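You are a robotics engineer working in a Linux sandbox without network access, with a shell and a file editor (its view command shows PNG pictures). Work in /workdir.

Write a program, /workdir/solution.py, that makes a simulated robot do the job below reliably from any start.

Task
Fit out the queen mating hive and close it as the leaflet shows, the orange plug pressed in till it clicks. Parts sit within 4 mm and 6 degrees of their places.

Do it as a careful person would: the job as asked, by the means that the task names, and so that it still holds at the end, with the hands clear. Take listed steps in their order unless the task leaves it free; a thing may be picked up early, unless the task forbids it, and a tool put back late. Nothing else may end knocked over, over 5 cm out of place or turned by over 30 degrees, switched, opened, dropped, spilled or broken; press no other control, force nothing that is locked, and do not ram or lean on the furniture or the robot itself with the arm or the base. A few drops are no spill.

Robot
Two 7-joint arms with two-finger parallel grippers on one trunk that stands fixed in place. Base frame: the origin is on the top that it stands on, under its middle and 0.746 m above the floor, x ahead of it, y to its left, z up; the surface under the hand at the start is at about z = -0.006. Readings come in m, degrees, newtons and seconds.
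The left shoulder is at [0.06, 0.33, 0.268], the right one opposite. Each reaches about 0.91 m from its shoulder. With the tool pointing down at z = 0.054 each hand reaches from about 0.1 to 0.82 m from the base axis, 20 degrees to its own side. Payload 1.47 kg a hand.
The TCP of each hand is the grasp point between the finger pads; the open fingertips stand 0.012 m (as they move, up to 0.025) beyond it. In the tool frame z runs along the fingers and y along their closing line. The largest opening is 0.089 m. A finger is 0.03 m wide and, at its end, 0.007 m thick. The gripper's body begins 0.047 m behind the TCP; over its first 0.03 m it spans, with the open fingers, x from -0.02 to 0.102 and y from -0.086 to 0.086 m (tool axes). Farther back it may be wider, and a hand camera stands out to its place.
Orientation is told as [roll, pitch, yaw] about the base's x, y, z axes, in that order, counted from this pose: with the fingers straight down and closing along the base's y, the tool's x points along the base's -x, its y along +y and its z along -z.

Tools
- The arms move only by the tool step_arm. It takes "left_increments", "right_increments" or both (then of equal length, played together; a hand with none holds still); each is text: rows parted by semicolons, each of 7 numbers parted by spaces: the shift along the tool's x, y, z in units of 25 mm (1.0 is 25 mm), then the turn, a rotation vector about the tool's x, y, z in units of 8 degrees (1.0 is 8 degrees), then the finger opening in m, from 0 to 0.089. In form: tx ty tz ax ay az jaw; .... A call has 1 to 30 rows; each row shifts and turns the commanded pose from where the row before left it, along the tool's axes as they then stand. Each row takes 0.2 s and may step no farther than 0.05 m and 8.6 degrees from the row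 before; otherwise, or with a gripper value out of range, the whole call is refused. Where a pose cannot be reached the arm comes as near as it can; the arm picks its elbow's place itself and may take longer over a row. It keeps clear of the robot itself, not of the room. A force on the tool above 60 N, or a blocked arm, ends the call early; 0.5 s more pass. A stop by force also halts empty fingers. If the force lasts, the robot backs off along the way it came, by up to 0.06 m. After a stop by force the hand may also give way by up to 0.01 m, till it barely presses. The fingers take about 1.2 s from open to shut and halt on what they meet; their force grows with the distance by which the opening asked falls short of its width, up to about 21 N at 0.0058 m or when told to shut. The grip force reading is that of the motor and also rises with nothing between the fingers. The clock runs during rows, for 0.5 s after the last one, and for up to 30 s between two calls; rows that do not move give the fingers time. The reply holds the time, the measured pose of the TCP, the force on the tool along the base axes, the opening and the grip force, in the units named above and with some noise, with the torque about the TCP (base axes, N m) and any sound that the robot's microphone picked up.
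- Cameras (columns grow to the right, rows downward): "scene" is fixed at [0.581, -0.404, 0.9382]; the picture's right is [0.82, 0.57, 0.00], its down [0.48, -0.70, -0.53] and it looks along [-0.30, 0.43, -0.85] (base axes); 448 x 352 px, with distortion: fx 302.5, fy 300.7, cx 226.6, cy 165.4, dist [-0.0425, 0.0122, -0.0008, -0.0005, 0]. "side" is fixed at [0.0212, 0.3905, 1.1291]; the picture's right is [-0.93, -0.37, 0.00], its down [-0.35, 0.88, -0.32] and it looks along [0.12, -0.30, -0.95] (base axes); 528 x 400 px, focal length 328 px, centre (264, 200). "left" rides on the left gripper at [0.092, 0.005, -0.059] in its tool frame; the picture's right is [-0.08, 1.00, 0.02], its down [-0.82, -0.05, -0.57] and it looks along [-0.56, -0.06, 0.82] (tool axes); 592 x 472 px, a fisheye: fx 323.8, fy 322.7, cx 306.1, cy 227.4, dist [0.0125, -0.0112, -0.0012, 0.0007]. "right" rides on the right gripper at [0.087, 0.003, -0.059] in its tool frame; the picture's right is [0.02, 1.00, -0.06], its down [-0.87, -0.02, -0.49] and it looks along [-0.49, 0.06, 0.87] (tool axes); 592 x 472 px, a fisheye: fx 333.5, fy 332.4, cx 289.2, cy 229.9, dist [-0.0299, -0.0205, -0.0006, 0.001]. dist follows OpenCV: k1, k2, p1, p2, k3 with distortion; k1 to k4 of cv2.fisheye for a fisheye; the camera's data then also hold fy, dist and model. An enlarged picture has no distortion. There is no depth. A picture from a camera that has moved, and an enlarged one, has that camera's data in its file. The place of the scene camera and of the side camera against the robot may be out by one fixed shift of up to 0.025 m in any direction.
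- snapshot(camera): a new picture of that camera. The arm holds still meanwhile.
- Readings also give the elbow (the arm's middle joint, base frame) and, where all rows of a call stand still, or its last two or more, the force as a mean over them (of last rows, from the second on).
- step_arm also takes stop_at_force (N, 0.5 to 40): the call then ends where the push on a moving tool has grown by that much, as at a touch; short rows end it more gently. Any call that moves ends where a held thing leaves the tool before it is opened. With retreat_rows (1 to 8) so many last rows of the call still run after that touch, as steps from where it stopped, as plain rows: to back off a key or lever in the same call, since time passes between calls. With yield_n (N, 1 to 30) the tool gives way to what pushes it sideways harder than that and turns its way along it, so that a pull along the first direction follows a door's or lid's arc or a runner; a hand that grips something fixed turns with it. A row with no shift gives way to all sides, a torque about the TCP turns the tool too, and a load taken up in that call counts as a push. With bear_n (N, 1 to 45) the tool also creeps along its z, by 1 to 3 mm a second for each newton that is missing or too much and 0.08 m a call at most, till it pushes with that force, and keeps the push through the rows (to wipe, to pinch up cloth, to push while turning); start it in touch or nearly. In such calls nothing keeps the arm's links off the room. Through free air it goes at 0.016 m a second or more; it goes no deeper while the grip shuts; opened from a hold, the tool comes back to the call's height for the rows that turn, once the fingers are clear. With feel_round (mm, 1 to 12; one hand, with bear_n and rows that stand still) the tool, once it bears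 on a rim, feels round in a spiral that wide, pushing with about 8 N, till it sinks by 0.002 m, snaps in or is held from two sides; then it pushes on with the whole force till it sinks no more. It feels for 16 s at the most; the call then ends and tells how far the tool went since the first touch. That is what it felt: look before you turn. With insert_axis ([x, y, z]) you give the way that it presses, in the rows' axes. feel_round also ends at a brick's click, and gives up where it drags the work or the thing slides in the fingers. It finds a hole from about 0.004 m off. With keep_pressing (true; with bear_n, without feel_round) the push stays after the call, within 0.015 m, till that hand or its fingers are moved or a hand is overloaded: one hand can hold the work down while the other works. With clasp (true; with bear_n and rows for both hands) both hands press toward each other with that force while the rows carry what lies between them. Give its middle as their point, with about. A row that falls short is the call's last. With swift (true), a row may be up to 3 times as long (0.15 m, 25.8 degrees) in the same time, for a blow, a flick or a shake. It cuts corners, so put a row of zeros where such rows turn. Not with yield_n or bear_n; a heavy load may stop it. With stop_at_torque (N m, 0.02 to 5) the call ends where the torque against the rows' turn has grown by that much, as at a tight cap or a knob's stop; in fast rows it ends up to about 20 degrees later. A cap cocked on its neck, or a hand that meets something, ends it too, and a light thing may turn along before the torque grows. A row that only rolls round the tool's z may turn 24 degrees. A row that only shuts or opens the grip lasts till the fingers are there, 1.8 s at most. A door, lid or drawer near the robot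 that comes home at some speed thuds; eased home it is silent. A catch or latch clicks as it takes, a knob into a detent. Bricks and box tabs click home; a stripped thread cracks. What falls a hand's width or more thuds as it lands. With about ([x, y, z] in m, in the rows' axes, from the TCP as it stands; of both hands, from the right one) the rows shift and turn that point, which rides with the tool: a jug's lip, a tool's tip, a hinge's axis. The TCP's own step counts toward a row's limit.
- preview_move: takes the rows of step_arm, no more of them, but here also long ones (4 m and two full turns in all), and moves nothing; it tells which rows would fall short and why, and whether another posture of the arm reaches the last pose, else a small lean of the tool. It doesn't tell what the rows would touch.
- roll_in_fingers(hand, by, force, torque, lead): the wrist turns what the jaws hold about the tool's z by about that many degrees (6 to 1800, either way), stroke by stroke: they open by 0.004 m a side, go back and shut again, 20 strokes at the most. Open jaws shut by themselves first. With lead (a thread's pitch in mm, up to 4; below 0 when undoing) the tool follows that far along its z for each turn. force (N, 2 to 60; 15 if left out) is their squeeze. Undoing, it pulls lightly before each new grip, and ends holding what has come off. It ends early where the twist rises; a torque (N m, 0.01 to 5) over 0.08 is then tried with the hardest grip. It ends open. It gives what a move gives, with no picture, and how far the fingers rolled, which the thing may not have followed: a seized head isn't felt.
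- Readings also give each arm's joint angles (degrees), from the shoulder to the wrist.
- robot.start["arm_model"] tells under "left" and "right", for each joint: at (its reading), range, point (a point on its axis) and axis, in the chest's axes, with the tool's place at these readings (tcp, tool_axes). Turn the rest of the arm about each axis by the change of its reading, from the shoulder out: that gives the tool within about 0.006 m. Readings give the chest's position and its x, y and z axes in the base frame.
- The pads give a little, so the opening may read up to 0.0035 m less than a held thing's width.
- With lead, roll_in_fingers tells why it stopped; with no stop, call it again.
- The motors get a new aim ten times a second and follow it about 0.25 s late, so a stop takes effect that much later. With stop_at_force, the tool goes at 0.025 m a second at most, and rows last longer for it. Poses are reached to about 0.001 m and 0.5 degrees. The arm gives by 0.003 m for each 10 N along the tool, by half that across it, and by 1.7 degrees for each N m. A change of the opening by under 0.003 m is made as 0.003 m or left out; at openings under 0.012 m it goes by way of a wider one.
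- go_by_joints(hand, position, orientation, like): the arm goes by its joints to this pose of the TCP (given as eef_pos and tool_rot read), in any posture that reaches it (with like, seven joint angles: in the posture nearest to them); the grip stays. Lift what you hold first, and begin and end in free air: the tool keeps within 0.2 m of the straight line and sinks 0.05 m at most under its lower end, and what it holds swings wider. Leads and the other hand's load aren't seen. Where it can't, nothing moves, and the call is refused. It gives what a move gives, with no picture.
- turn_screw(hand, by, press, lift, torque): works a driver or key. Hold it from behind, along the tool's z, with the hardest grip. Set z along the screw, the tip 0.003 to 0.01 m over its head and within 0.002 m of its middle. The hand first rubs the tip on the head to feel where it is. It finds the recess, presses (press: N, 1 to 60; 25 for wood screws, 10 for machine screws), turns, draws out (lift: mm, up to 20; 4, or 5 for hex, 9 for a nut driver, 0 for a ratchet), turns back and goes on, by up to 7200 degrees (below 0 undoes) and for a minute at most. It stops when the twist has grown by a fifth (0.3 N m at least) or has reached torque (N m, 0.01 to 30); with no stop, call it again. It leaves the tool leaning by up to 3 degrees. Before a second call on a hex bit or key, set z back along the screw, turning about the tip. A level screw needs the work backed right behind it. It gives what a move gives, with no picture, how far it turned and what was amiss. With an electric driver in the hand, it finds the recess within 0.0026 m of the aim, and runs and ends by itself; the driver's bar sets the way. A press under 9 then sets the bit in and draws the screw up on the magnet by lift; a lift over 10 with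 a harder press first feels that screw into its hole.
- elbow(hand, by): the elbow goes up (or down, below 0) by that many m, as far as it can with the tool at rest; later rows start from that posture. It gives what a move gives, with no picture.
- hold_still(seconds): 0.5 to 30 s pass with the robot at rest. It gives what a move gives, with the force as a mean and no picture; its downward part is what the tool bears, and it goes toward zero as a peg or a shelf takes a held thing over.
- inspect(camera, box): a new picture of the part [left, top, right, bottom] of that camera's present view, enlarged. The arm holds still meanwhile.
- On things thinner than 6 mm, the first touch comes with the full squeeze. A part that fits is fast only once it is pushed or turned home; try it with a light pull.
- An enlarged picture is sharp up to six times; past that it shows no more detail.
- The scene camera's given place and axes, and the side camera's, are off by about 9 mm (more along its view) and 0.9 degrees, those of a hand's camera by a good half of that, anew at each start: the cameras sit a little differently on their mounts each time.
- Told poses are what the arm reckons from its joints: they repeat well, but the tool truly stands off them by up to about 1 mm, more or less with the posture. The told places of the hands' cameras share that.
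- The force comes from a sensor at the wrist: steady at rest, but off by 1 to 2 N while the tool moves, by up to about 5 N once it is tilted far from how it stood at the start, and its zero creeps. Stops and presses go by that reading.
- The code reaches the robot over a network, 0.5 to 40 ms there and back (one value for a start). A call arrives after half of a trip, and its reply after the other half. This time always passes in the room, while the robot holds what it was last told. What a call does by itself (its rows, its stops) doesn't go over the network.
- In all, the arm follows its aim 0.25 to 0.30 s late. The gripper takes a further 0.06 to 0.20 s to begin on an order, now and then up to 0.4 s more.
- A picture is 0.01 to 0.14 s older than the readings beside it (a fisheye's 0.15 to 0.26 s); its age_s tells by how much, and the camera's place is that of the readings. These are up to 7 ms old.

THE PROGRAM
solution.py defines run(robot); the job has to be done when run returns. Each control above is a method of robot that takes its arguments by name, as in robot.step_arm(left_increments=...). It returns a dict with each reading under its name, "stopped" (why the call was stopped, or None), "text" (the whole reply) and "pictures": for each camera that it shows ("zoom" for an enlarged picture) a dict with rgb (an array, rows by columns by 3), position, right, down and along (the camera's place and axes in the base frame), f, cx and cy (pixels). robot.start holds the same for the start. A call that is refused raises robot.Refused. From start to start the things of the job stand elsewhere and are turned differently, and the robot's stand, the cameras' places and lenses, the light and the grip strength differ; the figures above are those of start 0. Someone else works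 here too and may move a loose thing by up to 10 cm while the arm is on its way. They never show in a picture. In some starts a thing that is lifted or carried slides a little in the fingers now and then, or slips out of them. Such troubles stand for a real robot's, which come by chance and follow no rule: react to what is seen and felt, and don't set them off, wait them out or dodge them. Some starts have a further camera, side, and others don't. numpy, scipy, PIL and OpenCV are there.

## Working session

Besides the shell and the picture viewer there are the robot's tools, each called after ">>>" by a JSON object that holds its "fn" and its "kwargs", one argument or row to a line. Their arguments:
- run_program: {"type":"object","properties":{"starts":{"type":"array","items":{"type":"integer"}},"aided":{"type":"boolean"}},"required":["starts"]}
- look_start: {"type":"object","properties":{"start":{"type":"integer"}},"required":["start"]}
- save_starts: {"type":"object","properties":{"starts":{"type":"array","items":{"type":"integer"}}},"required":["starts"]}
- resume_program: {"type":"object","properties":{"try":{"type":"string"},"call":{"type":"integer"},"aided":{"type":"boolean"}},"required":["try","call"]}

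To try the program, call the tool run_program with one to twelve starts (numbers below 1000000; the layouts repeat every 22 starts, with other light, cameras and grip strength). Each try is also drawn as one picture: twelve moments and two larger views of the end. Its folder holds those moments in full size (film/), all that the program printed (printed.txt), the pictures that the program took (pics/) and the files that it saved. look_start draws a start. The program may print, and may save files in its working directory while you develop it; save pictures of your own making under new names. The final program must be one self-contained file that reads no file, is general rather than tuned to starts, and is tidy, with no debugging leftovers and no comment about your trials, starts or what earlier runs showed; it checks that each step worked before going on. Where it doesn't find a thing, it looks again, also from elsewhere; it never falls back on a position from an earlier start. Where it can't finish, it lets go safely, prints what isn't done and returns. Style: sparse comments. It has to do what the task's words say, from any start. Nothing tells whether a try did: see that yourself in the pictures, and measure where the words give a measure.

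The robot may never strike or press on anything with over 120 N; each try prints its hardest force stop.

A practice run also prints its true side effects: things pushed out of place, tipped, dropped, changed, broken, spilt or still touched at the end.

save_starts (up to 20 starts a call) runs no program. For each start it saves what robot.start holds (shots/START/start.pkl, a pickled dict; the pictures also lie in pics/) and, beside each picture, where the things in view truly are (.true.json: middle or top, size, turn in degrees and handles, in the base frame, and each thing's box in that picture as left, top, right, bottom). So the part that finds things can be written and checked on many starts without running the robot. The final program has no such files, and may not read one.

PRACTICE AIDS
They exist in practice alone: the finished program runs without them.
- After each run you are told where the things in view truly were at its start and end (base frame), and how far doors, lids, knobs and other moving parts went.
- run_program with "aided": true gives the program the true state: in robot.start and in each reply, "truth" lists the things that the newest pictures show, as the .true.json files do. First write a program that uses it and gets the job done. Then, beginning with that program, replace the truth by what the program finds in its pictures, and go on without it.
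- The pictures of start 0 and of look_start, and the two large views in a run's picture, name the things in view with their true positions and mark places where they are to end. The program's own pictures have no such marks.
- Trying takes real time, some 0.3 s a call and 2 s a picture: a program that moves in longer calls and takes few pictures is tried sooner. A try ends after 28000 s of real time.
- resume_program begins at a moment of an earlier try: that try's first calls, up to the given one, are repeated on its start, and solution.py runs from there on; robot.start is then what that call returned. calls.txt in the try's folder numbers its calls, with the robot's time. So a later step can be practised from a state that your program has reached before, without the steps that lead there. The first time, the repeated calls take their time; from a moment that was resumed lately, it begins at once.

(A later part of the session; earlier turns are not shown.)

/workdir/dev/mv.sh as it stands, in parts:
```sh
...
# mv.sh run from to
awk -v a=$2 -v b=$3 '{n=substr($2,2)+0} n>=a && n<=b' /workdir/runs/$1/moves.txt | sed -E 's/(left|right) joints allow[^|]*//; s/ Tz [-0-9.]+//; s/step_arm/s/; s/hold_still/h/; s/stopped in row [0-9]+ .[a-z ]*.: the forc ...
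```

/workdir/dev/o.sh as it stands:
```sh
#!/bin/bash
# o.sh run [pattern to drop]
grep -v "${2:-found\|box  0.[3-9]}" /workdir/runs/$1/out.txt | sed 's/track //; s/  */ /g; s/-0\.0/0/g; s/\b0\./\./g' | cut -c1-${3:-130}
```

>>> {"fn": "run_program", "kwargs": {
  "starts": [112,114,117,119,120,125],
  "aided": true
}}

```text
start 112: the program ran to its end; ended at 434 s after 223 calls; force stops 0; side effects: none; picture: runs/028_start112/film.png
truly, at the start (base frame, m): blue hive box middle [0.342, 0.028, 0.059], turned -94.0 degrees; comb frame middle [0.541, 0.396, 0.063], turned -148.0 degrees; comb frame middle [0.589, 0.409, 0.063], turned -165.0 degrees; comb frame middle [0.636, 0.422, 0.063], turned 19.0 degrees; comb frame middle [0.684, 0.435, 0.063], turned -165.0 degrees; wire queen excluder middle [0.477, 0.381, 0.06], turned -170.0 degrees; white syrup feeder middle [0.221, -0.201, 0.049], turned 8.0 degrees; cork float middle [0.537, 0.063, 0.045], turned -150.0 degrees; cork float middle [0.181, -0.075, 0.045], turned -63.0 degrees; crown board middle [0.231, 0.334, 0.014], turned -8.0 degrees; narrow feeder lid middle [0.124, 0.147, 0.014], turned -8.0 degrees; hive roof middle [0.454, -0.3, 0.039], turned -106.0 degrees; orange queen cell plug middle [0.193, 0.036, 0.01], turned 170.0 degrees; frame stand middle [0.588, 0.409, 0.05], turned 15.0 degrees; leaflet middle [0.708, 0.0, 0.135], turned -91.0 degrees; plug block middle [0.241, 0.192, 0.019], turned 83.0 degrees
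truly, at the end (base frame, m): blue hive box middle [0.342, 0.028, 0.059], turned -94.0 degrees; comb frame middle [0.541, 0.396, 0.063], turned -148.0 degrees; comb frame middle [0.589, 0.409, 0.063], turned -165.0 degrees; comb frame middle [0.636, 0.422, 0.063], turned 19.0 degrees; comb frame middle [0.684, 0.435, 0.063], turned -165.0 degrees; wire queen excluder middle [0.477, 0.381, 0.06], turned -170.0 degrees; white syrup feeder middle [0.185, -0.289, 0.024], turned -165.0 degrees; cork float middle [0.537, 0.063, 0.045], turned -150.0 degrees; cork float middle [0.181, -0.075, 0.045], turned -63.0 degrees; crown board middle [0.231, 0.334, 0.014], turned -8.0 degrees; narrow feeder lid middle [0.124, 0.147, 0.014], turned -8.0 degrees; hive roof middle [0.454, -0.3, 0.039], turned -106.0 degrees; orange queen cell plug middle [0.193, 0.036, 0.01], turned 170.0 degrees
feeder: the feeder slipped out of the fingers
feeder: the feeder cannot be gripped so that it gets to its place
feeder: the feeder cannot be gripped so that it gets to its place
feeder: the feeder cannot be gripped so that it gets to its place
feeder: the feeder cannot be gripped so that it gets to its place
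feeder: the feeder cannot be gripped so that it gets to its place
Stopped: the feeder could not be put in its place. Not done: feeder, float, float, excluder, frame, frame, frame, frame, lid, crown board, plug, roof.

start 114: the program ran to its end; ended at 2964 s after 1703 calls; force stops 0; side effects: hive feeder was dropped, not set down; hive frame3 was dropped, not set down; hive board was dropped, not set down; picture: runs/028_start114/film.png
truly, at the start (base frame, m): blue hive box middle [0.312, 0.045, 0.055], turned -93.0 degrees; comb frame middle [0.393, -0.205, 0.053], turned 85.0 degrees; comb frame middle [0.389, -0.255, 0.053], turned -80.0 degrees; comb frame middle [0.385, -0.305, 0.053], turned 85.0 degrees; comb frame middle [0.38, -0.356, 0.053], turned -84.0 degrees; wire queen excluder middle [0.397, -0.158, 0.051], turned -95.0 degrees; white syrup feeder middle [0.182, -0.45, 0.045], turned -2.0 degrees; cork float middle [0.291, -0.474, 0.041], turned -83.0 degrees; cork float middle [0.152, -0.106, 0.041], turned 87.0 degrees; crown board middle [0.25, 0.378, 0.01], turned -12.0 degrees; narrow feeder lid middle [0.13, 0.066, 0.01], turned 29.0 degrees; hive roof middle [0.466, 0.37, 0.035], turned -92.0 degrees; orange queen cell plug middle [0.464, 0.021, 0.006], turned 92.0 degrees; plug block middle [0.261, 0.232, 0.012], turned -121.0 degrees; frame stand middle [0.389, -0.254, 0.044], turned -95.0 degrees; leaflet middle [0.62, -0.1, 0.136], turned -99.0 degrees
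truly, at the end (base frame, m): blue hive box middle [0.312, 0.038, 0.055], turned -93.0 degrees; comb frame middle [0.326, 0.053, 0.06], turned -93.0 degrees; comb frame middle [0.33, 0.119, 0.06], turned -93.0 degrees; comb frame middle [0.329, 0.086, 0.06], turned -93.0 degrees; comb frame middle [0.327, 0.022, 0.06], turned 87.0 degrees; wire queen excluder middle [0.324, -0.003, 0.057], turned -93.0 degrees; white syrup feeder middle [0.322, -0.035, 0.056], turned 88.0 degrees; cork float middle [0.297, -0.036, 0.058], turned -94.0 degrees; cork float middle [0.352, -0.036, 0.058], turned -92.0 degrees; crown board middle [0.328, 0.07, 0.123], turned -93.0 degrees; narrow feeder lid middle [0.322, -0.036, 0.123], turned 87.0 degrees; hive roof middle [0.423, 0.542, 0.035], turned 173.0 degrees; orange queen cell plug middle [0.328, 0.07, 0.111], turned -36.0 degrees; plug block middle [0.27, 0.186, 0.012], turned -111.0 degrees
feeder: the feeder slipped out of the fingers
float: the float slipped out of the fingers
float: the right arm has no clear way
float: the right arm has no clear way
float: the float is not where it was
float: the right arm has no clear way
float: the right arm has no clear way
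frame: the frame slipped out of the fingers
frame: the frame slipped out of the fingers
frame: the frame is not where it was
frame: the frame is nowhere to be seen
frame: the frame is nowhere to be seen
frame: the frame is nowhere to be seen
frame: the frame is nowhere to be seen
frame: the frame is nowhere to be seen
frame: the frame is nowhere to be seen
lid: the lid slipped out of the fingers
crown board: the crown board slipped out of the fingers
crown board: the crown board slipped out of the fingers
plug: the plug slipped out of the fingers
roof: the box is not where it was
roof: the roof slipped out of the fingers
roof: the right arm has no clear way
roof: the right arm has no clear way
roof: the right arm has no clear way
roof: the right arm has no clear way
roof: the right arm has no clear way
roof: the right arm has no clear way
roof: the right arm has no clear way
roof: the right arm has no clear way

start 117: the program ran to its end; ended at 2504 s after 1744 calls; force stops 1, the hardest at 82 N; side effects: none; picture: runs/028_start117/film.png
truly, at the start (base frame, m): blue hive box middle [0.369, -0.037, 0.049], turned -97.0 degrees; comb frame middle [0.42, -0.329, 0.049], turned -63.0 degrees; comb frame middle [0.44, -0.384, 0.049], turned -73.0 degrees; comb frame middle [0.455, -0.43, 0.049], turned -68.0 degrees; comb frame middle [0.471, -0.481, 0.049], turned -64.0 degrees; wire queen excluder middle [0.404, -0.284, 0.046], turned -71.0 degrees; white syrup feeder middle [0.141, -0.111, 0.039], turned -153.0 degrees; cork float middle [0.258, -0.396, 0.035], turned 43.0 degrees; cork float middle [0.133, -0.515, 0.035], turned 40.0 degrees; crown board middle [0.253, 0.36, 0.004], turned 11.0 degrees; narrow feeder lid middle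 [0.403, 0.165, 0.004], turned -91.0 degrees; hive roof middle [0.519, 0.326, 0.029], turned 76.0 degrees; orange queen cell plug middle [0.538, 0.06, 0.001], turned 108.0 degrees; plug block middle [0.28, 0.13, 0.009], turned -48.0 degrees; frame stand middle [0.436, -0.376, 0.039], turned -71.0 degrees; leaflet middle [0.716, -0.036, 0.13], turned -95.0 degrees
truly, at the end (base frame, m): blue hive box middle [0.394, -0.104, 0.049], turned -97.0 degrees; comb frame middle [0.41, -0.089, 0.054], turned -97.0 degrees; comb frame middle [0.418, -0.026, 0.054], turned -97.0 degrees; comb frame middle [0.414, -0.057, 0.054], turned -97.0 degrees; comb frame middle [0.407, -0.121, 0.054], turned 83.0 degrees; wire queen excluder middle [0.55, -0.106, -0.006], turned 169.0 degrees; white syrup feeder middle [0.401, -0.177, 0.05], turned 83.0 degrees; cork float middle [0.372, -0.173, 0.051], turned 80.0 degrees; cork float middle [0.17, -0.15, 0.035], turned -91.0 degrees; crown board middle [0.412, -0.074, 0.115], turned 84.0 degrees; narrow feeder lid middle [0.399, -0.178, 0.115], turned 83.0 degrees; hive roof middle [0.408, -0.106, 0.124], turned -97.0 degrees; orange queen cell plug middle [0.412, -0.074, 0.104], turned -150.0 degrees
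float: the float slipped out of the fingers
float: the float is not where it was
float: the float does not go in
float: the float does not go in
float: the float does not go in
float: the float does not go in
float: the float does not go in
float: the float does not go in
float: the float does not go in
float: the float does not go in
excluder: the excluder slipped out of the fingers
excluder: the excluder cannot be gripped so that it gets to its place
excluder: the excluder cannot be gripped so that it gets to its place
excluder: the excluder cannot be gripped so that it gets to its place
excluder: the excluder cannot be gripped so that it gets to its place
excluder: the excluder cannot be gripped so that it gets to its place
frame: the frame slipped out of the fingers
plug: the plug slipped out of the fingers
plug: stopped in row 8 (left hand): the force on the tool passed its limit at 82 N (the readings are from after the stop); the commanded pose is now the measured one
plug: the plug does not go in
plug: the box is not where it was
roof: the roof slipped out of the fingers

start 119: the program ran to its end; ended at 1766 s after 1108 calls; force stops 0; side effects: none; picture: runs/028_start119/film.png
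truly, at the start (base frame, m): blue hive box middle [0.456, 0.307, 0.055], turned 94.0 degrees; comb frame middle [0.426, 0.035, 0.056], turned 102.0 degrees; comb frame middle [0.437, -0.013, 0.056], turned 102.0 degrees; comb frame middle [0.447, -0.061, 0.056], turned 114.0 degrees; comb frame middle [0.458, -0.109, 0.056], turned 102.0 degrees; wire queen excluder middle [0.416, 0.08, 0.053], turned -78.0 degrees; white syrup feeder middle [0.2, -0.153, 0.045], turned -40.0 degrees; cork float middle [0.119, 0.116, 0.042], turned 68.0 degrees; cork float middle [0.378, -0.247, 0.042], turned 157.0 degrees; crown board middle [0.044, 0.647, 0.01], turned -119.0 degrees; narrow feeder lid middle [0.05, 0.458, 0.01], turned 77.0 degrees; hive roof middle [0.574, 0.65, 0.035], turned -86.0 degrees; orange queen cell plug middle [0.224, 0.22, 0.004], turned 11.0 degrees; frame stand middle [0.437, -0.012, 0.045], turned -78.0 degrees; plug block middle [0.213, 0.463, 0.013], turned -85.0 degrees; leaflet middle [0.688, 0.215, 0.137], turned -91.0 degrees
truly, at the end (base frame, m): blue hive box middle [0.456, 0.307, 0.055], turned 94.0 degrees; comb frame middle [0.441, 0.321, 0.06], turned -86.0 degrees; comb frame middle [0.448, 0.224, 0.06], turned 94.0 degrees; comb frame middle [0.446, 0.257, 0.06], turned -86.0 degrees; comb frame middle [0.444, 0.289, 0.06], turned -86.0 degrees; wire queen excluder middle [0.439, 0.345, 0.057], turned -86.0 degrees; white syrup feeder middle [0.436, 0.377, 0.057], turned -85.0 degrees; cork float middle [0.463, 0.381, 0.058], turned 94.0 degrees; cork float middle [0.41, 0.373, 0.058], turned -176.0 degrees; crown board middle [0.443, 0.273, 0.123], turned -86.0 degrees; narrow feeder lid middle [0.435, 0.378, 0.123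], turned 94.0 degrees; hive roof middle [0.44, 0.308, 0.13], turned -85.0 degrees; orange queen cell plug middle [0.443, 0.273, 0.111], turned 11.0 degrees
float: the float slipped out of the fingers
float: the float slipped out of the fingers
frame: the frame slipped out of the fingers
frame: the frame is nowhere to be seen
frame: the frame is not between the fingers
lid: the lid is not between the fingers
lid: the lid slipped out of the fingers
plug: the plug slipped out of the fingers
plug: the plug is not where it was
plug: the plug is not where it was
plug: the plug cannot be gripped so that it gets to its place
roof: the roof slipped out of the fingers

start 120: the program ran to its end; ended at 424 s after 245 calls; force stops 0; side effects: none; picture: runs/028_start120/film.png
truly, at the start (base frame, m): blue hive box middle [0.401, 0.174, 0.051], turned 103.0 degrees; comb frame middle [0.476, -0.113, 0.051], turned 75.0 degrees; comb frame middle [0.46, -0.166, 0.051], turned 85.0 degrees; comb frame middle [0.449, -0.214, 0.051], turned 76.0 degrees; comb frame middle [0.437, -0.262, 0.051], turned 93.0 degrees; wire queen excluder middle [0.483, -0.073, 0.048], turned -104.0 degrees; white syrup feeder middle [0.235, 0.057, 0.041], turned -26.0 degrees; cork float middle [0.071, -0.067, 0.038], turned 179.0 degrees; cork float middle [0.248, -0.312, 0.038], turned -50.0 degrees; crown board middle [0.165, 0.54, 0.006], turned 0.0 degrees; narrow feeder lid middle [0.272, 0.394, 0.006], turned 93.0 degrees; hive roof middle [0.507, 0.5, 0.031], turned 87.0 degrees; orange queen cell plug middle [0.195, 0.247, 0.0], turned 81.0 degrees; plug block middle [0.255, 0.287, 0.011], turned -89.0 degrees; frame stand middle [0.461, -0.165, 0.041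], turned -104.0 degrees; leaflet middle [0.704, 0.125, 0.118], turned -98.0 degrees
truly, at the end (base frame, m): blue hive box middle [0.401, 0.174, 0.051], turned 103.0 degrees; comb frame middle [0.476, -0.113, 0.051], turned 75.0 degrees; comb frame middle [0.46, -0.166, 0.051], turned 85.0 degrees; comb frame middle [0.449, -0.214, 0.051], turned 76.0 degrees; comb frame middle [0.437, -0.262, 0.051], turned 93.0 degrees; wire queen excluder middle [0.483, -0.073, 0.048], turned -104.0 degrees; white syrup feeder middle [-0.01, 0.153, 0.016], turned 32.0 degrees; cork float middle [0.071, -0.067, 0.038], turned 179.0 degrees; cork float middle [0.248, -0.312, 0.038], turned -50.0 degrees; crown board middle [0.165, 0.54, 0.006], turned 0.0 degrees; narrow feeder lid middle [0.272, 0.394, 0.006], turned 93.0 degrees; hive roof middle [0.507, 0.5, 0.031], turned 87.0 degrees; orange queen cell plug middle [0.195, 0.247, 0.0], turned 81.0 degrees; plug block middle [0.255, 0.287, 0.011], turned -89.0 degrees
feeder: the feeder slipped out of the fingers
feeder: the left arm has no clear way
feeder: the left arm has no clear way
feeder: the left arm has no clear way
feeder: the left arm has no clear way
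feeder: the left arm has no clear way
feeder: the left arm has no clear way
feeder: the left arm has no clear way
feeder: the left arm has no clear way
feeder: the left arm has no clear way
feeder: the left arm has no clear way
Stopped: the feeder could not be put in its place. Not done: feeder, float, float, excluder, frame, frame, frame, frame, lid, crown board, plug, roof.

start 125: the program ran to its end; ended at 5184 s after 2903 calls; force stops 0; side effects: hive roof is still touched; picture: runs/028_start125/film.png
truly, at the start (base frame, m): blue hive box middle [0.398, -0.065, 0.056], turned -98.0 degrees; comb frame middle [0.413, -0.372, 0.056], turned -113.0 degrees; comb frame middle [0.406, -0.423, 0.056], turned 82.0 degrees; comb frame middle [0.399, -0.473, 0.056], turned 82.0 degrees; comb frame middle [0.392, -0.524, 0.056], turned 82.0 degrees; wire queen excluder middle [0.42, -0.325, 0.053], turned -98.0 degrees; white syrup feeder middle [0.056, -0.195, 0.046], turned -89.0 degrees; cork float middle [0.113, -0.536, 0.043], turned -105.0 degrees; cork float middle [0.189, -0.377, 0.043], turned 161.0 degrees; crown board middle [0.216, 0.42, 0.011], turned -16.0 degrees; narrow feeder lid middle [0.235, -0.001, 0.011], turned -86.0 degrees; hive roof middle [0.481, 0.26, 0.036], turned -82.0 degrees; orange queen cell plug middle [0.13, 0.201, 0.005], turned 79.0 degrees; frame stand middle [0.406, -0.422, 0.046], turned -98.0 degrees; plug block middle [0.304, 0.092, 0.014], turned -64.0 degrees; leaflet middle [0.714, -0.192, 0.133], turned -96.0 degrees
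truly, at the end (base frame, m): blue hive box middle [0.397, -0.065, 0.056], turned -98.0 degrees; comb frame middle [0.418, -0.018, 0.062], turned 82.0 degrees; comb frame middle [0.402, -0.434, 0.056], turned 88.0 degrees; comb frame middle [0.423, 0.015, 0.062], turned -98.0 degrees; comb frame middle [0.415, -0.05, 0.062], turned -98.0 degrees; wire queen excluder middle [0.415, -0.231, 0.014], turned 82.0 degrees; white syrup feeder middle [0.402, -0.139, 0.058], turned -98.0 degrees; cork float middle [0.337, -0.284, 0.01], turned -162.0 degrees; cork float middle [0.428, -0.142, 0.059], turned 172.0 degrees; crown board middle [0.416, -0.035, 0.125], turned -98.0 degrees; narrow feeder lid middle [0.401, -0.139, 0.125], turned -98.0 degrees; hive roof middle [0.292, 0.647, 0.375], turned -168.0 degrees; orange queen cell plug middle [0.245, 0.252, 0.008], turned 137.0 degrees
feeder: the feeder slipped out of the fingers
float: the float slipped out of the fingers
float: the float slipped out of the fingers
float: the float cannot be gripped so that it gets to its place
float: the float cannot be gripped so that it gets to its place
float: the float cannot be gripped so that it gets to its place
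float: the float cannot be gripped so that it gets to its place
float: the float cannot be gripped so that it gets to its place
excluder: the excluder slipped out of the fingers
excluder: the excluder cannot be gripped so that it gets to its place
excluder: the excluder cannot be gripped so that it gets to its place
excluder: the excluder cannot be gripped so that it gets to its place
excluder: the excluder cannot be gripped so that it gets to its place
excluder: the excluder cannot be gripped so that it gets to its place
excluder: the excluder is nowhere to be seen
frame: the frame slipped out of the fingers
frame: the frame cannot be gripped so that it gets to its place
frame: the frame cannot be gripped so that it gets to its place
frame: the frame is nowhere to be seen
frame: the frame is nowhere to be seen
frame: the frame is nowhere to be seen
frame: the frame cannot be gripped so that it gets to its place
frame: the frame is nowhere to be seen
frame: the frame is not where it was
frame: the frame is nowhere to be seen
frame: the frame is nowhere to be seen
frame: the frame is nowhere to be seen
frame: the frame is nowhere to be seen
frame: the frame is nowhere to be seen
frame: the frame is nowhere to be seen
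frame: the frame is nowhere to be seen
frame: the frame is nowhere to be seen
frame: the frame is nowhere to be seen
lid: the lid is not where it was
crown board: the crown board slipped out of the fingers
plug: the plug slipped out of the fingers
plug: the plug cannot be gripped so that it gets to its place
plug: the plug cannot be gripped so that it gets to its place
plug: the plug cannot be gripped so that it gets to its place
plug: the plug cannot be gripped so that it gets to its place
plug: the plug cannot be gripped so that it gets to its place
roof: the roof slipped out of the fingers
roof: the box is not where it was
CRASH
```

```bash
cd /workdir && for s in 112 120; do echo == $s; dev/o.sh 028_start$s "found\|  track" 170 | head -24; done; echo; tail -12 runs/028_start125/out.txt | cut -c1-150
```

```text
== 112
 159 #89 STEP 0 feeder
scale .9487 level -1.3
 159 #89 PLAN 0 feeder left to box slant 0/0 drop 0 cost .1 
 181 #104 DROP feeder .0 [219 -199 288]
 183 #106 CALL FAILED the feeder slipped out of the fingers None [218.8 -199.2 288.0] .0
 183 #106 SAY feeder: the feeder slipped out of the fingers
 216 #128 RUMMAGE feeder True views 26-30 top .66 [-.2 .1 -.4] y27.0 t90/90 at [185 -289 24] [-.2 .1 -.4] y27.0 t90/90 None 15s
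 216 #128 SAY feeder: the feeder cannot be gripped so that it gets to its place
 256 #146 RUMMAGE feeder True views 31-35 top .56 [-.8 .1 -1.2] y-8.2 t89/90 at [184 -289 23] [-.8 .1 -1.2] y-8.2 t89/90 None 14s
 256 #146 SAY feeder: the feeder cannot be gripped so that it gets to its place
 295 #164 RUMMAGE feeder True views 36-40 top .58 [-.8 -.2 -1.1] y-13.5 t89/90 at [184 -289 23] [-.8 -.2 -1.1] y-13.5 t89/90 None 15s
 295 #164 SAY feeder: the feeder cannot be gripped so that it gets to its place
 335 #182 RUMMAGE feeder True views 41-45 top .60 [-.8 0 -1.3] y-3.1 t90/90 at [184 -289 23] [-.8 0 -1.3] y-3.1 t90/90 None 15s
 335 #182 SAY feeder: the feeder cannot be gripped so that it gets to its place
 375 #200 RUMMAGE feeder True views 46-50 top .60 [-.8 -.1 -.8] y4.6 t89/90 at [184 -289 23] [-.8 -.1 -.8] y4.6 t89/90 None 15s
 375 #200 SAY feeder: the feeder cannot be gripped so that it gets to its place
 415 #218 RUMMAGE feeder True views 51-55 top .58 [-.8 .0 -.9] y4.9 t90/90 at [184 -289 23] [-.8 .0 -.9] y4.9 t90/90 None 14s
 415 #218 GAVE UP the feeder could not be put in its place
 433 #221 SAY Stopped: the feeder could not be put in its place. Not done: feeder, float, float, excluder, frame, frame, frame, frame, lid, crown board, plug, roof.
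 434 #223 END
== 120
 289 #160 STEP 0 feeder
scale .9500 level -8.0
 289 #160 PLAN 0 feeder right to box slant 0/0 drop 0 cost .1 
 310 #175 DROP feeder .3 [279 126 306]
 313 #177 CALL FAILED the feeder slipped out of the fingers None [279.3 125.7 306.2] .0
 313 #177 SAY feeder: the feeder slipped out of the fingers
 350 #200 RUMMAGE feeder False views 44-48 top .21 [362.1 86.9 67.5] y-13.8 t57/90 at [278 127 256] [287.7 -26.4 239.6] y16.4 t2/90 None 17s
 403 #221 PLAN 1 feeder left to table slant 60/30 drop 0 cost 3.0 
 403 #221 SAY feeder: the left arm has no clear way
 406 #223 PLAN 2 feeder left to table slant 60/30 drop 0 cost 3.2 
 406 #223 SAY feeder: the left arm has no clear way
 407 #225 PLAN 3 feeder right to table slant 60/30 drop 0 cost 3.2 
 407 #225 SAY feeder: the left arm has no clear way
 409 #227 PLAN 4 feeder right to table slant 60/30 drop 0 cost 3.2 
 409 #227 SAY feeder: the left arm has no clear way
 411 #229 PLAN 5 feeder right to table slant 60/30 drop 0 cost 3.2 
 411 #229 SAY feeder: the left arm has no clear way
 412 #231 PLAN 6 feeder right to table slant 60/30 drop 0 cost 3.2 
 412 #231 SAY feeder: the left arm has no clear way
 414 #233 PLAN 7 feeder right to table slant 60/30 drop 0 cost 3.2 
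 414 #233 SAY feeder: the left arm has no clear way
 416 #235 PLAN 8 feeder right to table slant 60/30 drop 0 cost 3.2 
 416 #235 SAY feeder: the left arm has no clear way
 417 #237 PLAN 9 feeder right to table slant 60/30 drop 0 cost 3.2 

  File "solution.py", line 502, in search
    for guess in itertools.islice(filter(allowed or clear, map(thing.put, poses)), count):
                 ~~~~~~~~~~~~~~~~^^^^^^^^^^^^^^^^^^^^^^^^^^^^^^^^^^^^^^^^^^^^^^^^^^^^^^^^
  File "solution.py", line 482, in guesses
    edges = np.pad(self.edges(np.median(points[layer, 2])), ((half, half), (half, half), (0, 0)))
                   ~~~~~~~~~~^^^^^^^^^^^^^^^^^^^^^^^^^^^^^
  File "solution.py", line 450, in edges
    self.levels[level] = (total / weights).astype(np.float32)
                         ^^^^^^^^^^^^^^^^^^^^^^^^
AttributeError: 'float' object has no attribute 'astype'

5184 #2903 END
```

```bash
cd /workdir && for s in 119 114; do echo == $s; dev/o.sh 028_start$s "found\|  track\|slipped\|STEP" 150 | cut -d' ' -f2- | head -70; done
```

```text
== 119
.9507 level -4.3
241 #132 PLAN 0 feeder left to box slant 0/0 drop 0 cost .0 
294 #165 PLAN 1 float left to box slant 0/0 drop 0 cost .0 
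316 #180 DROP float .0 [378 -248 286]
345 #201 RUMMAGE float True views 43-47 top .49 [-1.3 -.2 -.6] y0.1 t0/0 at [377 -248 41] [-1.3 -.2 -.6] y0.1 t0/0 None 15s
345 #201 PLAN 2 float left to box slant 0/0 drop 0 cost .0 
413 #236 PLAN 3 float left to box slant 15/15 drop 0 cost .4 
436 #253 DROP float 1.0 [463 376 290]
461 #274 RUMMAGE float True views 55-59 top .44 [-.1 .0 -.6] y0.4 t0/0 at [462 380 57] [-.1 .0 -.6] y0.4 t0/0 box 16s
461 #274 PLAN 4 excluder left to box slant 15/15 drop 8 cost 1.3 
543 #325 PLAN 5 frame left to box slant 0/0 drop 0 cost .0 
576 #351 DROP frame .0 [426 34 293]
600 #372 RUMMAGE frame False views 68-72 top .26 [2.1 4.8 .6] y0.1 t6/0 at [427 34 230] [-2.4 11.3 174.3] y0.3 t0/0 None 17s
from [-22 -58 7 158 21 90 -102] to [53 -82 20 167 41 116 -120] row 1: the arm would meet the robot's body; short by .256 m and 83.0 degrees; another 
from [72 -63 15 141 30 119 -118] to [131 -106 32 177 60 142 -136] row 1: the arm would meet the robot's body; short by .192 m and 48.0 degrees; anoth
from [11 -63 14 141 29 118 -134] to [70 -85 23 159 45 131 -136] 
from [11 -63 15 141 29 118 -134] to [69 -85 24 159 45 131 -137] 
793 #480 SAY frame: the frame is nowhere to be seen
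819 #500 RUMMAGE frame True views 96-100 top .36 [-.8 1.0 .2] y0.1 t2/0 at [428 24 56] [-.8 1.0 .2] y0.1 t2/0 stand 17s
819 #500 PLAN 6 frame left to box slant 2/0 drop 0 cost .0 
851 #511 SAY frame: the frame is not between the fingers
877 #531 RUMMAGE frame True views 103-107 top .49 [-.4 -.3 .1] y0.0 t0/0 at [429 23 56] [-.4 -.3 .1] y0.0 t0/0 stand 16s
877 #531 PLAN 7 frame left to box slant 15/15 drop 0 cost .3 
951 #577 PLAN 8 frame left to box slant 1/0 drop 0 cost .0 
#627 PLAN 9 frame left to box slant 0/0 drop 0 cost .0 
#675 PLAN 10 frame left to box slant 0/0 drop 13 cost 2.8 
#725 PLAN 11 lid left to box slant 30/30 drop 0 cost 1.3 
#741 SAY lid: the lid is not between the fingers
#762 RUMMAGE lid True views 134-138 top .60 [-.9 -.7 -.2] y-.1 t0/0 at [2 500 10] [-.9 -.7 -.2] y-.1 t0/0 None 14s
#762 PLAN 12 lid left to box slant 15/15 drop 0 cost .8 
#778 DROP lid .3 [124 555 232]
#797 RUMMAGE lid True views 141-145 top .63 [-.9 -.5 -1.0] y-.1 t4/4 at [131 562 14] [-.9 -.5 -1.0] y-.1 t4/4 None 15s
#797 PLAN 13 lid left to box slant 14/15 drop 0 cost .4 
#830 PLAN 14 crown board left to box slant 0/0 drop 0 cost .1 
#857 PLAN 15 plug left to crown board slant 45/30 drop 5 cost 1.9 
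#869 DROP plug .0 [212 200 217]
#891 RUMMAGE plug True views 158-162 top .51 [-.3 .6 -.2] y14.0 t92/91 at [104 58 7] [-.3 .6 -.2] y14.0 t92/91 None 14s
#891 PLAN 16 plug left to table slant 31/31 drop 0 cost 2.2 
#917 PLAN 17 plug left to crown board slant 65/30 drop 5 cost 3.0 
#920 SAY plug: the plug is not where it was
#938 RUMMAGE plug True views 168-172 top .55 [.1 -.3 -.1] y42.9 t92/91 at [199 150 7] [.1 -.3 -.1] y42.9 t92/91 None 14s
#938 PLAN 18 plug left to crown board slant 65/30 drop 5 cost 4.0 
#941 SAY plug: the plug is not where it was
#959 RUMMAGE plug True views 174-178 top .58 [.1 -.6 .3] y44.2 t89/91 at [199 149 7] [.1 -.6 .3] y44.2 t89/91 None 13s
#959 SAY plug: the plug cannot be gripped so that it gets to its place
#977 RUMMAGE plug True views 179-183 top .57 [0 -.6 .0] y-36.7 t89/91 at [199 149 7] [0 -.6 .0] y-36.7 t89/91 None 13s
#977 PLAN 20 plug left to crown board slant 60/30 drop 5 cost 1.9 
#1028 PLAN 21 roof left to box slant 0/0 drop 0 cost .0 
#1041 DROP roof .0 [574 651 272]
#1062 RUMMAGE roof True views 191-195 top .69 [-.1 -1.0 -1.7] y-.2 t0/0 at [572 648 33] [-.1 -1.0 -1.7] y-.2 t0/0 None 20s
#1062 PLAN 22 roof left to box slant 0/0 drop 0 cost .0 
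#1108 END
== 114
from [10 -37 6 138 -60 13 4] to [-23 -62 9 173 -123 -61 90] row 1: joint 2, 4 at its end (1 is at the shoulder); short by .038 m and 6.0 degrees; ano
from [-3 -42 5 139 -61 18 46] to [-23 -62 9 173 -123 -61 90] row 1: joint 2, 4 at its end (1 is at the shoulder); short by .058 m and 8.0 degrees; an
from [6 -42 6 139 -60 17 88] to [-23 -62 9 173 -123 -61 90] row 1: joint 2, 4 at its end (1 is at the shoulder); short by .067 m and 12.0 degrees; an
from [7 -42 6 139 -60 17 88] to [-23 -62 9 173 -123 -61 90] row 1: joint 2, 4 at its end (1 is at the shoulder); short by .068 m and 12.0 degrees; an
.9639 level -4.7
196 #111 PLAN 0 feeder right to box slant 15/15 drop 0 cost .6 
218 #128 DROP feeder 1.0 [324 -26 289]
245 #150 RUMMAGE feeder True views 28-32 top .66 [0 -.8 1.0] y-.1 t0/0 at [322 -31 57] [0 -.8 1.0] y-.1 t0/0 box 16s
245 #150 PLAN 1 float left to box slant 0/0 drop 1 cost .1 
290 #168 DROP float .3 [214 -94 288]
323 #191 RUMMAGE float True views 35-39 top .40 [.4 -1.0 1.8] y0.2 t100/99 at [113 -73 10] [.4 -1.0 1.8] y0.2 t100/99 None 15s
323 #191 PLAN 2 float HANDOVER w12 s61 left to box slant 115/15 drop 0 cost 5.1 
323 #191 SAY float: the right arm has no clear way
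355 #193 PLAN 3 float HANDOVER w12 s61 left to box slant 115/15 drop 0 cost 5.2 
355 #193 SAY float: the right arm has no clear way
380 #195 PLAN 4 float HANDOVER w12 s49 left to box slant 85/15 drop 0 cost 4.5 
407 #199 SAY float: the float is not where it was
435 #219 RUMMAGE float True views 41-45 top .39 [.0 -.3 1.6] y1.0 t101/99 at [113 -72 10] [.0 -.3 1.6] y1.0 t101/99 None 14s
435 #219 PLAN 5 float HANDOVER w12 s64 left to box slant 116/15 drop 0 cost 5.5 
470 #221 SAY float: the right arm has no clear way
473 #223 PLAN 6 float HANDOVER w12 s64 left to box slant 116/15 drop 0 cost 6.0 
473 #223 SAY float: the right arm has no clear way
497 #225 PLAN 7 float HANDOVER w12 s12 right to box slant 101/30 drop 0 cost 6.3 
609 #290 PLAN 8 float right to box slant 0/0 drop 2 cost .3 
657 #322 PLAN 9 excluder left to box slant 15/15 drop 8 cost 1.3 
722 #370 PLAN 10 frame right to box slant 0/0 drop 1 cost .1 
759 #398 DROP frame .3 [410 -250 299]
792 #420 RUMMAGE frame True views 66-70 top .54 [.2 -1.4 .3] y-11.1 t89/89 at [383 -229 108] [.2 -1.4 .3] y-11.1 t89/89 stand 17s
792 #420 PLAN 11 frame HANDOVER w13 s16 right to box slant 89/15 drop 0 cost 7.1 
894 #477 PLAN 12 frame left to box slant 0/0 drop 0 cost .1 
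961 #525 PLAN 13 frame right to box slant 1/0 drop 0 cost .1 
#555 DROP frame .3 [405 -159 303]
#577 RUMMAGE frame True views 87-91 top .44 [1.5 2.2 2.3] y1.5 t4/0 at [384 -342 55] [1.5 2.2 2.3] y1.5 t4/0 stand 17s
#577 PLAN 14 frame right to box slant 4/0 drop 0 cost .1 
#624 PLAN 15 frame right to box slant 15/15 drop 9 cost 2.9 
#627 SAY frame: the frame is not where it was
#644 RUMMAGE frame False views 99-103 top .20 [151.3 3.4 -16.2] y-.2 t152/81 at [384 -306 53] [4.5 -107.0 1.1] y3.5 t0/81 stand 17s
#724 SAY frame: the frame is nowhere to be seen
#744 RUMMAGE frame False views 127-131 top .20 [152.7 2.5 -10.4] y-1.2 t37/81 at [384 -306 53] [4.4 -107.2 1.1] y3.4 t0/81 stand 17s
#822 SAY frame: the frame is nowhere to be seen
#842 RUMMAGE frame False views 155-159 top .21 [6.8 -3.9 .7] y2.2 t79/81 at [384 -306 53] [4.4 -107.1 1.1] y3.5 t0/81 stand 16s
#926 SAY frame: the frame is nowhere to be seen
#946 RUMMAGE frame False views 183-187 top .21 [2.3 8.7 -1.9] y0.1 t83/81 at [384 -306 53] [4.4 -107.2 1.1] y3.5 t0/81 stand 17s
#1023 SAY frame: the frame is nowhere to be seen
#1043 RUMMAGE frame False views 211-215 top .24 [3.2 -2.0 -.2] y1.4 t80/81 at [384 -306 53] [4.4 -107.2 1.1] y3.5 t0/81 stand 17s
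#1119 SAY frame: the frame is nowhere to be seen
#1139 RUMMAGE frame False views 239-243 top .17 [4.8 11.8 -2.0] y0.9 t94/81 at [384 -306 53] [4.3 -107.2 1.1] y3.4 t0/81 stand 17s
#1218 SAY frame: the frame is nowhere to be seen
#1238 RUMMAGE frame True views 267-271 top .45 [.3 .1 -.3] y0.5 t81/81 at [380 -199 52] [.3 .1 -.3] y0.5 t81/81 stand 15s
#1238 PLAN 16 frame right to box slant 51/30 drop 12 cost 4.9 
#1289 PLAN 17 lid right to box slant 0/0 drop 0 cost .1 
#1303 DROP lid .7 [273 9 223]
#1327 RUMMAGE lid True views 280-284 top .53 [-.4 .3 .1] y0.3 t6/6 at [276 9 128] [-.4 .3 .1] y0.3 t6/6 box 16s
#1327 PLAN 18 lid right to box slant 6/0 drop 0 cost .0 
#1361 PLAN 19 crown board right to box slant 15/15 drop 0 cost .3 
#1396 RUMMAGE crown board True views 292-296 top .62 [-1.5 .1 -20.6] y0.1 t179/0 at [262 372 10] [-1.5 .0 .4] y0.1 t0/0 None 17s
#1396 PLAN 20 crown board right to box slant 15/15 drop 0 cost .3 
#1413 DROP crown board .5 [335 219 250]
#1434 RUMMAGE crown board True views 299-303 top .59 [-.9 .5 -20.4] y-.3 t180/0 at [206 302 11] [-.9 .4 .9] y-.3 t0/0 None 16s
#1434 PLAN 21 crown board left to box slant 30/30 drop 0 cost 1.0 
#1464 PLAN 22 plug left to table slant 0/0 drop 0 cost 1.2 
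#1479 DROP plug .3 [466 193 250]
#1501 RUMMAGE plug False views 311-315 top .07 [-6.8 -105.1 107.3] y-11.6 t1/75 at [448 183 233] [111.4 4.8 229.1] y-31.9 t90/75 None 15s
#1522 PLAN 23 plug left to crown board slant 45/30 drop 5 cost 2.1 
#1591 PLAN 24 roof left to box slant 0/0 drop 0 cost .0 
#1615 SAY roof: the box is not where it was
#1641 PLAN 25 roof left to box slant 0/1 drop 0 cost .0 
#1665 RUMMAGE roof False views 342-346 top .21 [-36.5 171.8 6.2] y-6.6 t47/0 at [424 486 330] [.5 -55.7 294.9] y-15.1 t1/0 None 23s
#1682 PLAN 26 roof left to box slant 0/0 drop 0 cost .0 
#1682 SAY roof: the right arm has no clear way
```

```bash
cd /workdir && cat > dev/e.sh <<'E'
#!/bin/bash
# e.sh run from to [drop pattern] [width]
grep -v "${4:-found\|STEP\|CALL FAILED\|   from}" /workdir/runs/$1/out.txt | awk -v a=$2 -v b=$3 '{n=substr($2,2)+0} n>=a && n<=b' | sed 's/track //; s/^ *[0-9]* //; s/  */ /g; s/-0\.0/0/g; s/\b0\./\./g; s/ at \[\([^]]*\)\] \[[^]]*\] y[^ ]* t[^ ]*/ at \1/' | cut -c1-${5:-130}
E
chmod +x dev/e.sh; dev/e.sh 028_start117 0 9999 "found\|  track\|slipped\|STEP\|   from\|CALL" | awk '{k=$2 $3 $4 $5 $6 $7; if (c[$2 $3 $4]++<3 || $2=="PLAN") print}' | head -60
```

```text
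scale .9413 level -10.6
#82 PLAN 0 feeder left to box slant 0/0 drop 0 cost .1 
#114 PLAN 1 float right to box slant 15/15 drop 0 cost .4 
#130 DROP float .5 [346 -414 298]
#152 RUMMAGE float False views 28-32 top .13 [-109.0 82.9 -33.5] y-42.7 t90/0 at 346 -413 240 None 14s
#172 PLAN 2 float HANDOVER w11 s49 left to box slant 84/15 drop 0 cost 4.4 
#175 SAY float: the float is not where it was
#192 RUMMAGE float True views 40-44 top .46 [.5 -1.3 -1.2] y1.2 t99/99 at 376 -485 2 None 14s
#192 PLAN 3 float HANDOVER w11 s49 left to box slant 84/15 drop 0 cost 5.4 
#306 SAY float: the float does not go in
#308 PLAN 4 float left to box slant 15/15 drop 0 cost .3 
#384 SAY float: the float does not go in
#386 PLAN 5 float left to box slant 15/15 drop 0 cost .3 
#468 PLAN 6 float left to box slant 15/15 drop 0 cost .3 
#548 PLAN 7 float left to box slant 15/15 drop 0 cost .3 
#629 PLAN 8 float left to box slant 15/15 drop 0 cost .3 
#713 PLAN 9 float left to box slant 15/15 drop 0 cost .3 
#797 PLAN 10 float left to box slant 15/15 drop 0 cost .3 
#876 GAVE UP the float could not be put in its place
#876 PLAN 11 float left to table slant 16/15 drop 0 cost .3 
#897 PLAN 12 float right to box slant 15/15 drop 0 cost .4 
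#931 PLAN 13 excluder right to box slant 0/0 drop 6 cost 1.6 
#957 DROP excluder .7 [436 -173 292]
#977 RUMMAGE excluder True views 106-110 top .50 [1.6 -.8 .7] y7.3 t87/89 at 552 -107 -5 None 16s
#977 SAY excluder: the excluder cannot be gripped so that it gets to its place
#996 RUMMAGE excluder True views 111-115 top .50 [1.4 -1.2 -.4] y-6.5 t87/89 at 551 -107 -6 None 16s
#996 SAY excluder: the excluder cannot be gripped so that it gets to its place
#1015 RUMMAGE excluder True views 116-120 top .50 [1.5 -1.1 -.4] y-9.8 t88/89 at 551 -107 -6 None 15s
#1015 SAY excluder: the excluder cannot be gripped so that it gets to its place
#1072 GAVE UP the excluder could not be put in its place
#1076 PLAN 19 frame right to box slant 15/15 drop 0 cost .3 
#1101 DROP frame .3 [496 -361 287]
#1122 RUMMAGE frame True views 138-142 top .53 [1.0 -.9 -.6] y22.1 t92/91 at 378 -290 97 stand 17s
#1122 PLAN 20 frame HANDOVER w13 s14 right to box slant 92/15 drop 0 cost 7.2 
#1184 PLAN 21 frame right to box slant 0/0 drop 0 cost .1 
#1229 PLAN 22 frame right to box slant 15/15 drop 0 cost .2 
#1279 PLAN 23 frame right to box slant 15/15 drop 9 cost 2.9 
#1324 PLAN 24 lid left to box slant 0/0 drop 0 cost .0 
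#1356 PLAN 25 crown board right to box slant 15/15 drop 0 cost .3 
#1387 PLAN 26 plug left to crown board slant 60/30 drop 5 cost 1.8 
#1403 DROP plug 1.0 [424 -54 230]
#1427 RUMMAGE plug False views 181-185 top .14 [-90.9 84.7 27.5] y-24.8 t99/92 at 407 -52 200 None 15s
#1511 PLAN 27 plug left to table slant 34/34 drop 0 cost 2.8 
#1518 SAY plug: stopped in row 8 (left hand): the force on the tool passed its limit at 82 N (the readings are from after the stop
#1521 PLAN 28 plug left to table slant 34/34 drop 0 cost 3.7 
#1559 SAY plug: the plug does not go in
#1562 PLAN 29 plug left to table slant 33/33 drop 1 cost 3.5 
#1576 PLAN 30 plug right to crown board slant 45/30 drop 5 cost 1.7 
#1602 SAY plug: the box is not where it was
#1624 PLAN 31 plug right to crown board slant 30/29 drop 6 cost 1.4 
#1663 PLAN 32 roof left to box slant 0/0 drop 0 cost .0 
#1680 DROP roof .0 [518 323 266]
#1700 RUMMAGE roof True views 234-238 top .68 [-.3 .7 -2.1] y-.3 t0/0 at 518 333 27 None 20s
#1700 PLAN 33 roof left to box slant 0/0 drop 0 cost .0 
#1744 END
```

```bash
cd /workdir && dev/e.sh 028_start125 0 9999 "found\|  track\|slipped\|STEP\|   from\|CALL\|SAY" | awk '{if (c[$2 $3 $4]++<4 || $2=="PLAN") print}' | head -60
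```

```text
scale .9668 level -3.7
#166 PLAN 0 feeder right to box slant 15/15 drop 0 cost .9 
#183 DROP feeder 1.0 [403 -137 290]
#205 RUMMAGE feeder True views 41-45 top .66 [-.9 -1.1 .5] y0.1 t0/0 at 402 -131 58 box 17s
#205 PLAN 1 feeder right to box slant 0/0 drop 0 cost .0 
#236 PLAN 2 float right to box slant 15/15 drop 0 cost .8 
#252 DROP float 1.0 [430 -145 292]
#274 RUMMAGE float True views 53-57 top .40 [-.7 -.9 .5] y0.7 t1/0 at 427 -143 60 box 16s
#274 PLAN 3 float right to box slant 15/15 drop 0 cost .4 
#291 DROP float .7 [381 -340 298]
#313 RUMMAGE float True views 60-64 top .27 [-.4 -1.1 1.2] y-13.4 t100/99 at 337 -285 11 None 14s
#331 RUMMAGE float True views 65-69 top .34 [-.1 -1.5 -.8] y-11.8 t98/99 at 337 -285 9 None 15s
#349 RUMMAGE float True views 70-74 top .36 [-.3 -1.2 -1.3] y-12.9 t99/99 at 337 -285 9 None 13s
#403 GAVE UP the float could not be put in its place
#406 PLAN 9 excluder right to box slant 15/15 drop 8 cost 1.4 
#433 DROP excluder .0 [423 -326 303]
#455 RUMMAGE excluder False views 92-96 top .27 [-44.9 -244.9 12.0] y6.6 t127/43 at 420 -326 235 None 14s
#565 RUMMAGE excluder False views 120-124 top .26 [-34.2 142.5 -69.3] y-.5 t2/43 at 389 -186 45 None 16s
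#606 RUMMAGE excluder True views 131-135 top .33 [-34.3 142.5 -69.3] y-.4 t2/43 at 388 -185 45 None 17s
#625 RUMMAGE excluder False views 136-140 top .26 [-37.7 143.5 -69.1] y-.6 t3/43 at 388 -185 45 None 17s
#666 RUMMAGE excluder True views 147-151 top .34 [-34.4 142.6 -69.2] y-.4 t2/43 at 388 -184 45 None 16s
#685 RUMMAGE excluder False views 152-156 top .26 [-37.1 143.4 -69.6] y-.5 t3/43 at 388 -184 45 None 17s
#784 GAVE UP the excluder could not be put in its place
#787 PLAN 15 frame right to box slant 0/0 drop 0 cost .1 
#817 DROP frame .5 [440 -233 296]
#839 RUMMAGE frame False views 182-186 top .29 [40.6 118.1 -46.1] y-1.9 t75/89 at 440 -234 234 None 17s
#886 RUMMAGE frame False views 193-197 top .28 [38.6 114.3 -37.7] y0.0 t74/89 at 421 -214 6 None 18s
#987 RUMMAGE frame False views 221-225 top .35 [-7.6 -14.7 -16.5] y0.3 t1/0 at 384 -538 42 None 16s
#1091 RUMMAGE frame False views 249-253 top .34 [-7.5 -14.8 -15.9] y0.2 t1/0 at 384 -538 42 None 16s
#1461 GAVE UP the frame could not be put in its place
#1464 PLAN 19 frame right to box slant 0/0 drop 0 cost .0 
#1505 PLAN 20 frame right to box slant 0/0 drop 0 cost .2 
#2459 RUMMAGE frame True views 614-618 top .33 [4.4 .4 .5] y-.4 t2/0 at 382 -335 61 stand 15s
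#2459 PLAN 21 frame HANDOVER w14 s60 left to box slant 88/0 drop 0 cost 7.3 
#2535 PLAN 22 frame right to box slant 15/15 drop 9 cost 3.0 
#2581 PLAN 23 lid left to box slant 0/0 drop 0 cost .1 
#2613 RUMMAGE lid True views 635-639 top .54 [.4 -.9 .8] y-.5 t0/0 at 192 35 12 None 13s
#2613 PLAN 24 lid right to box slant 0/0 drop 0 cost .1 
#2643 PLAN 25 crown board left to box slant 15/15 drop 0 cost .5 
#2660 DROP crown board .0 [256 412 228]
#2681 RUMMAGE crown board True views 647-651 top .64 [.4 -.2 -21.3] y-.5 t179/0 at 255 412 11 None 14s
#2681 PLAN 26 crown board left to box slant 15/15 drop 0 cost .4 
#2709 PLAN 27 plug left to table slant 19/19 drop 0 cost 1.1 
#2726 DROP plug .7 [215 208 220]
#2747 RUMMAGE plug True views 659-663 top .42 [.5 .3 .2] y-10.4 t94/91 at 245 252 8 None 13s
#2765 RUMMAGE plug True views 664-668 top .42 [.2 .1 -.5] y-10.0 t91/91 at 245 252 8 None 13s
#2784 RUMMAGE plug True views 669-673 top .41 [.0 .1 -.4] y-9.9 t91/91 at 245 252 8 None 13s
#2803 RUMMAGE plug True views 674-678 top .42 [.1 .1 -.7] y-9.9 t91/91 at 245 252 7 None 13s
#2840 GAVE UP the plug could not be put in its place
#2844 PLAN 33 roof left to box slant 0/0 drop 0 cost .0 
#2857 DROP roof .7 [461 30 278]
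#2878 RUMMAGE roof True views 691-695 top .45 [-.3 -.7 -1.5] y0.3 t43/43 at 502 16 109 None 20s
#2878 PLAN 34 roof left to box slant 28/15 drop 0 cost .4 
Traceback (most recent call last):
File "solution.py", line 1767, in run
try: _run(robot)
~~~~^^^^^^^
File "solution.py", line 1644, in run
fit_part(bench, step)
~~~~~~~~^^^^^^^^^^^^^
```

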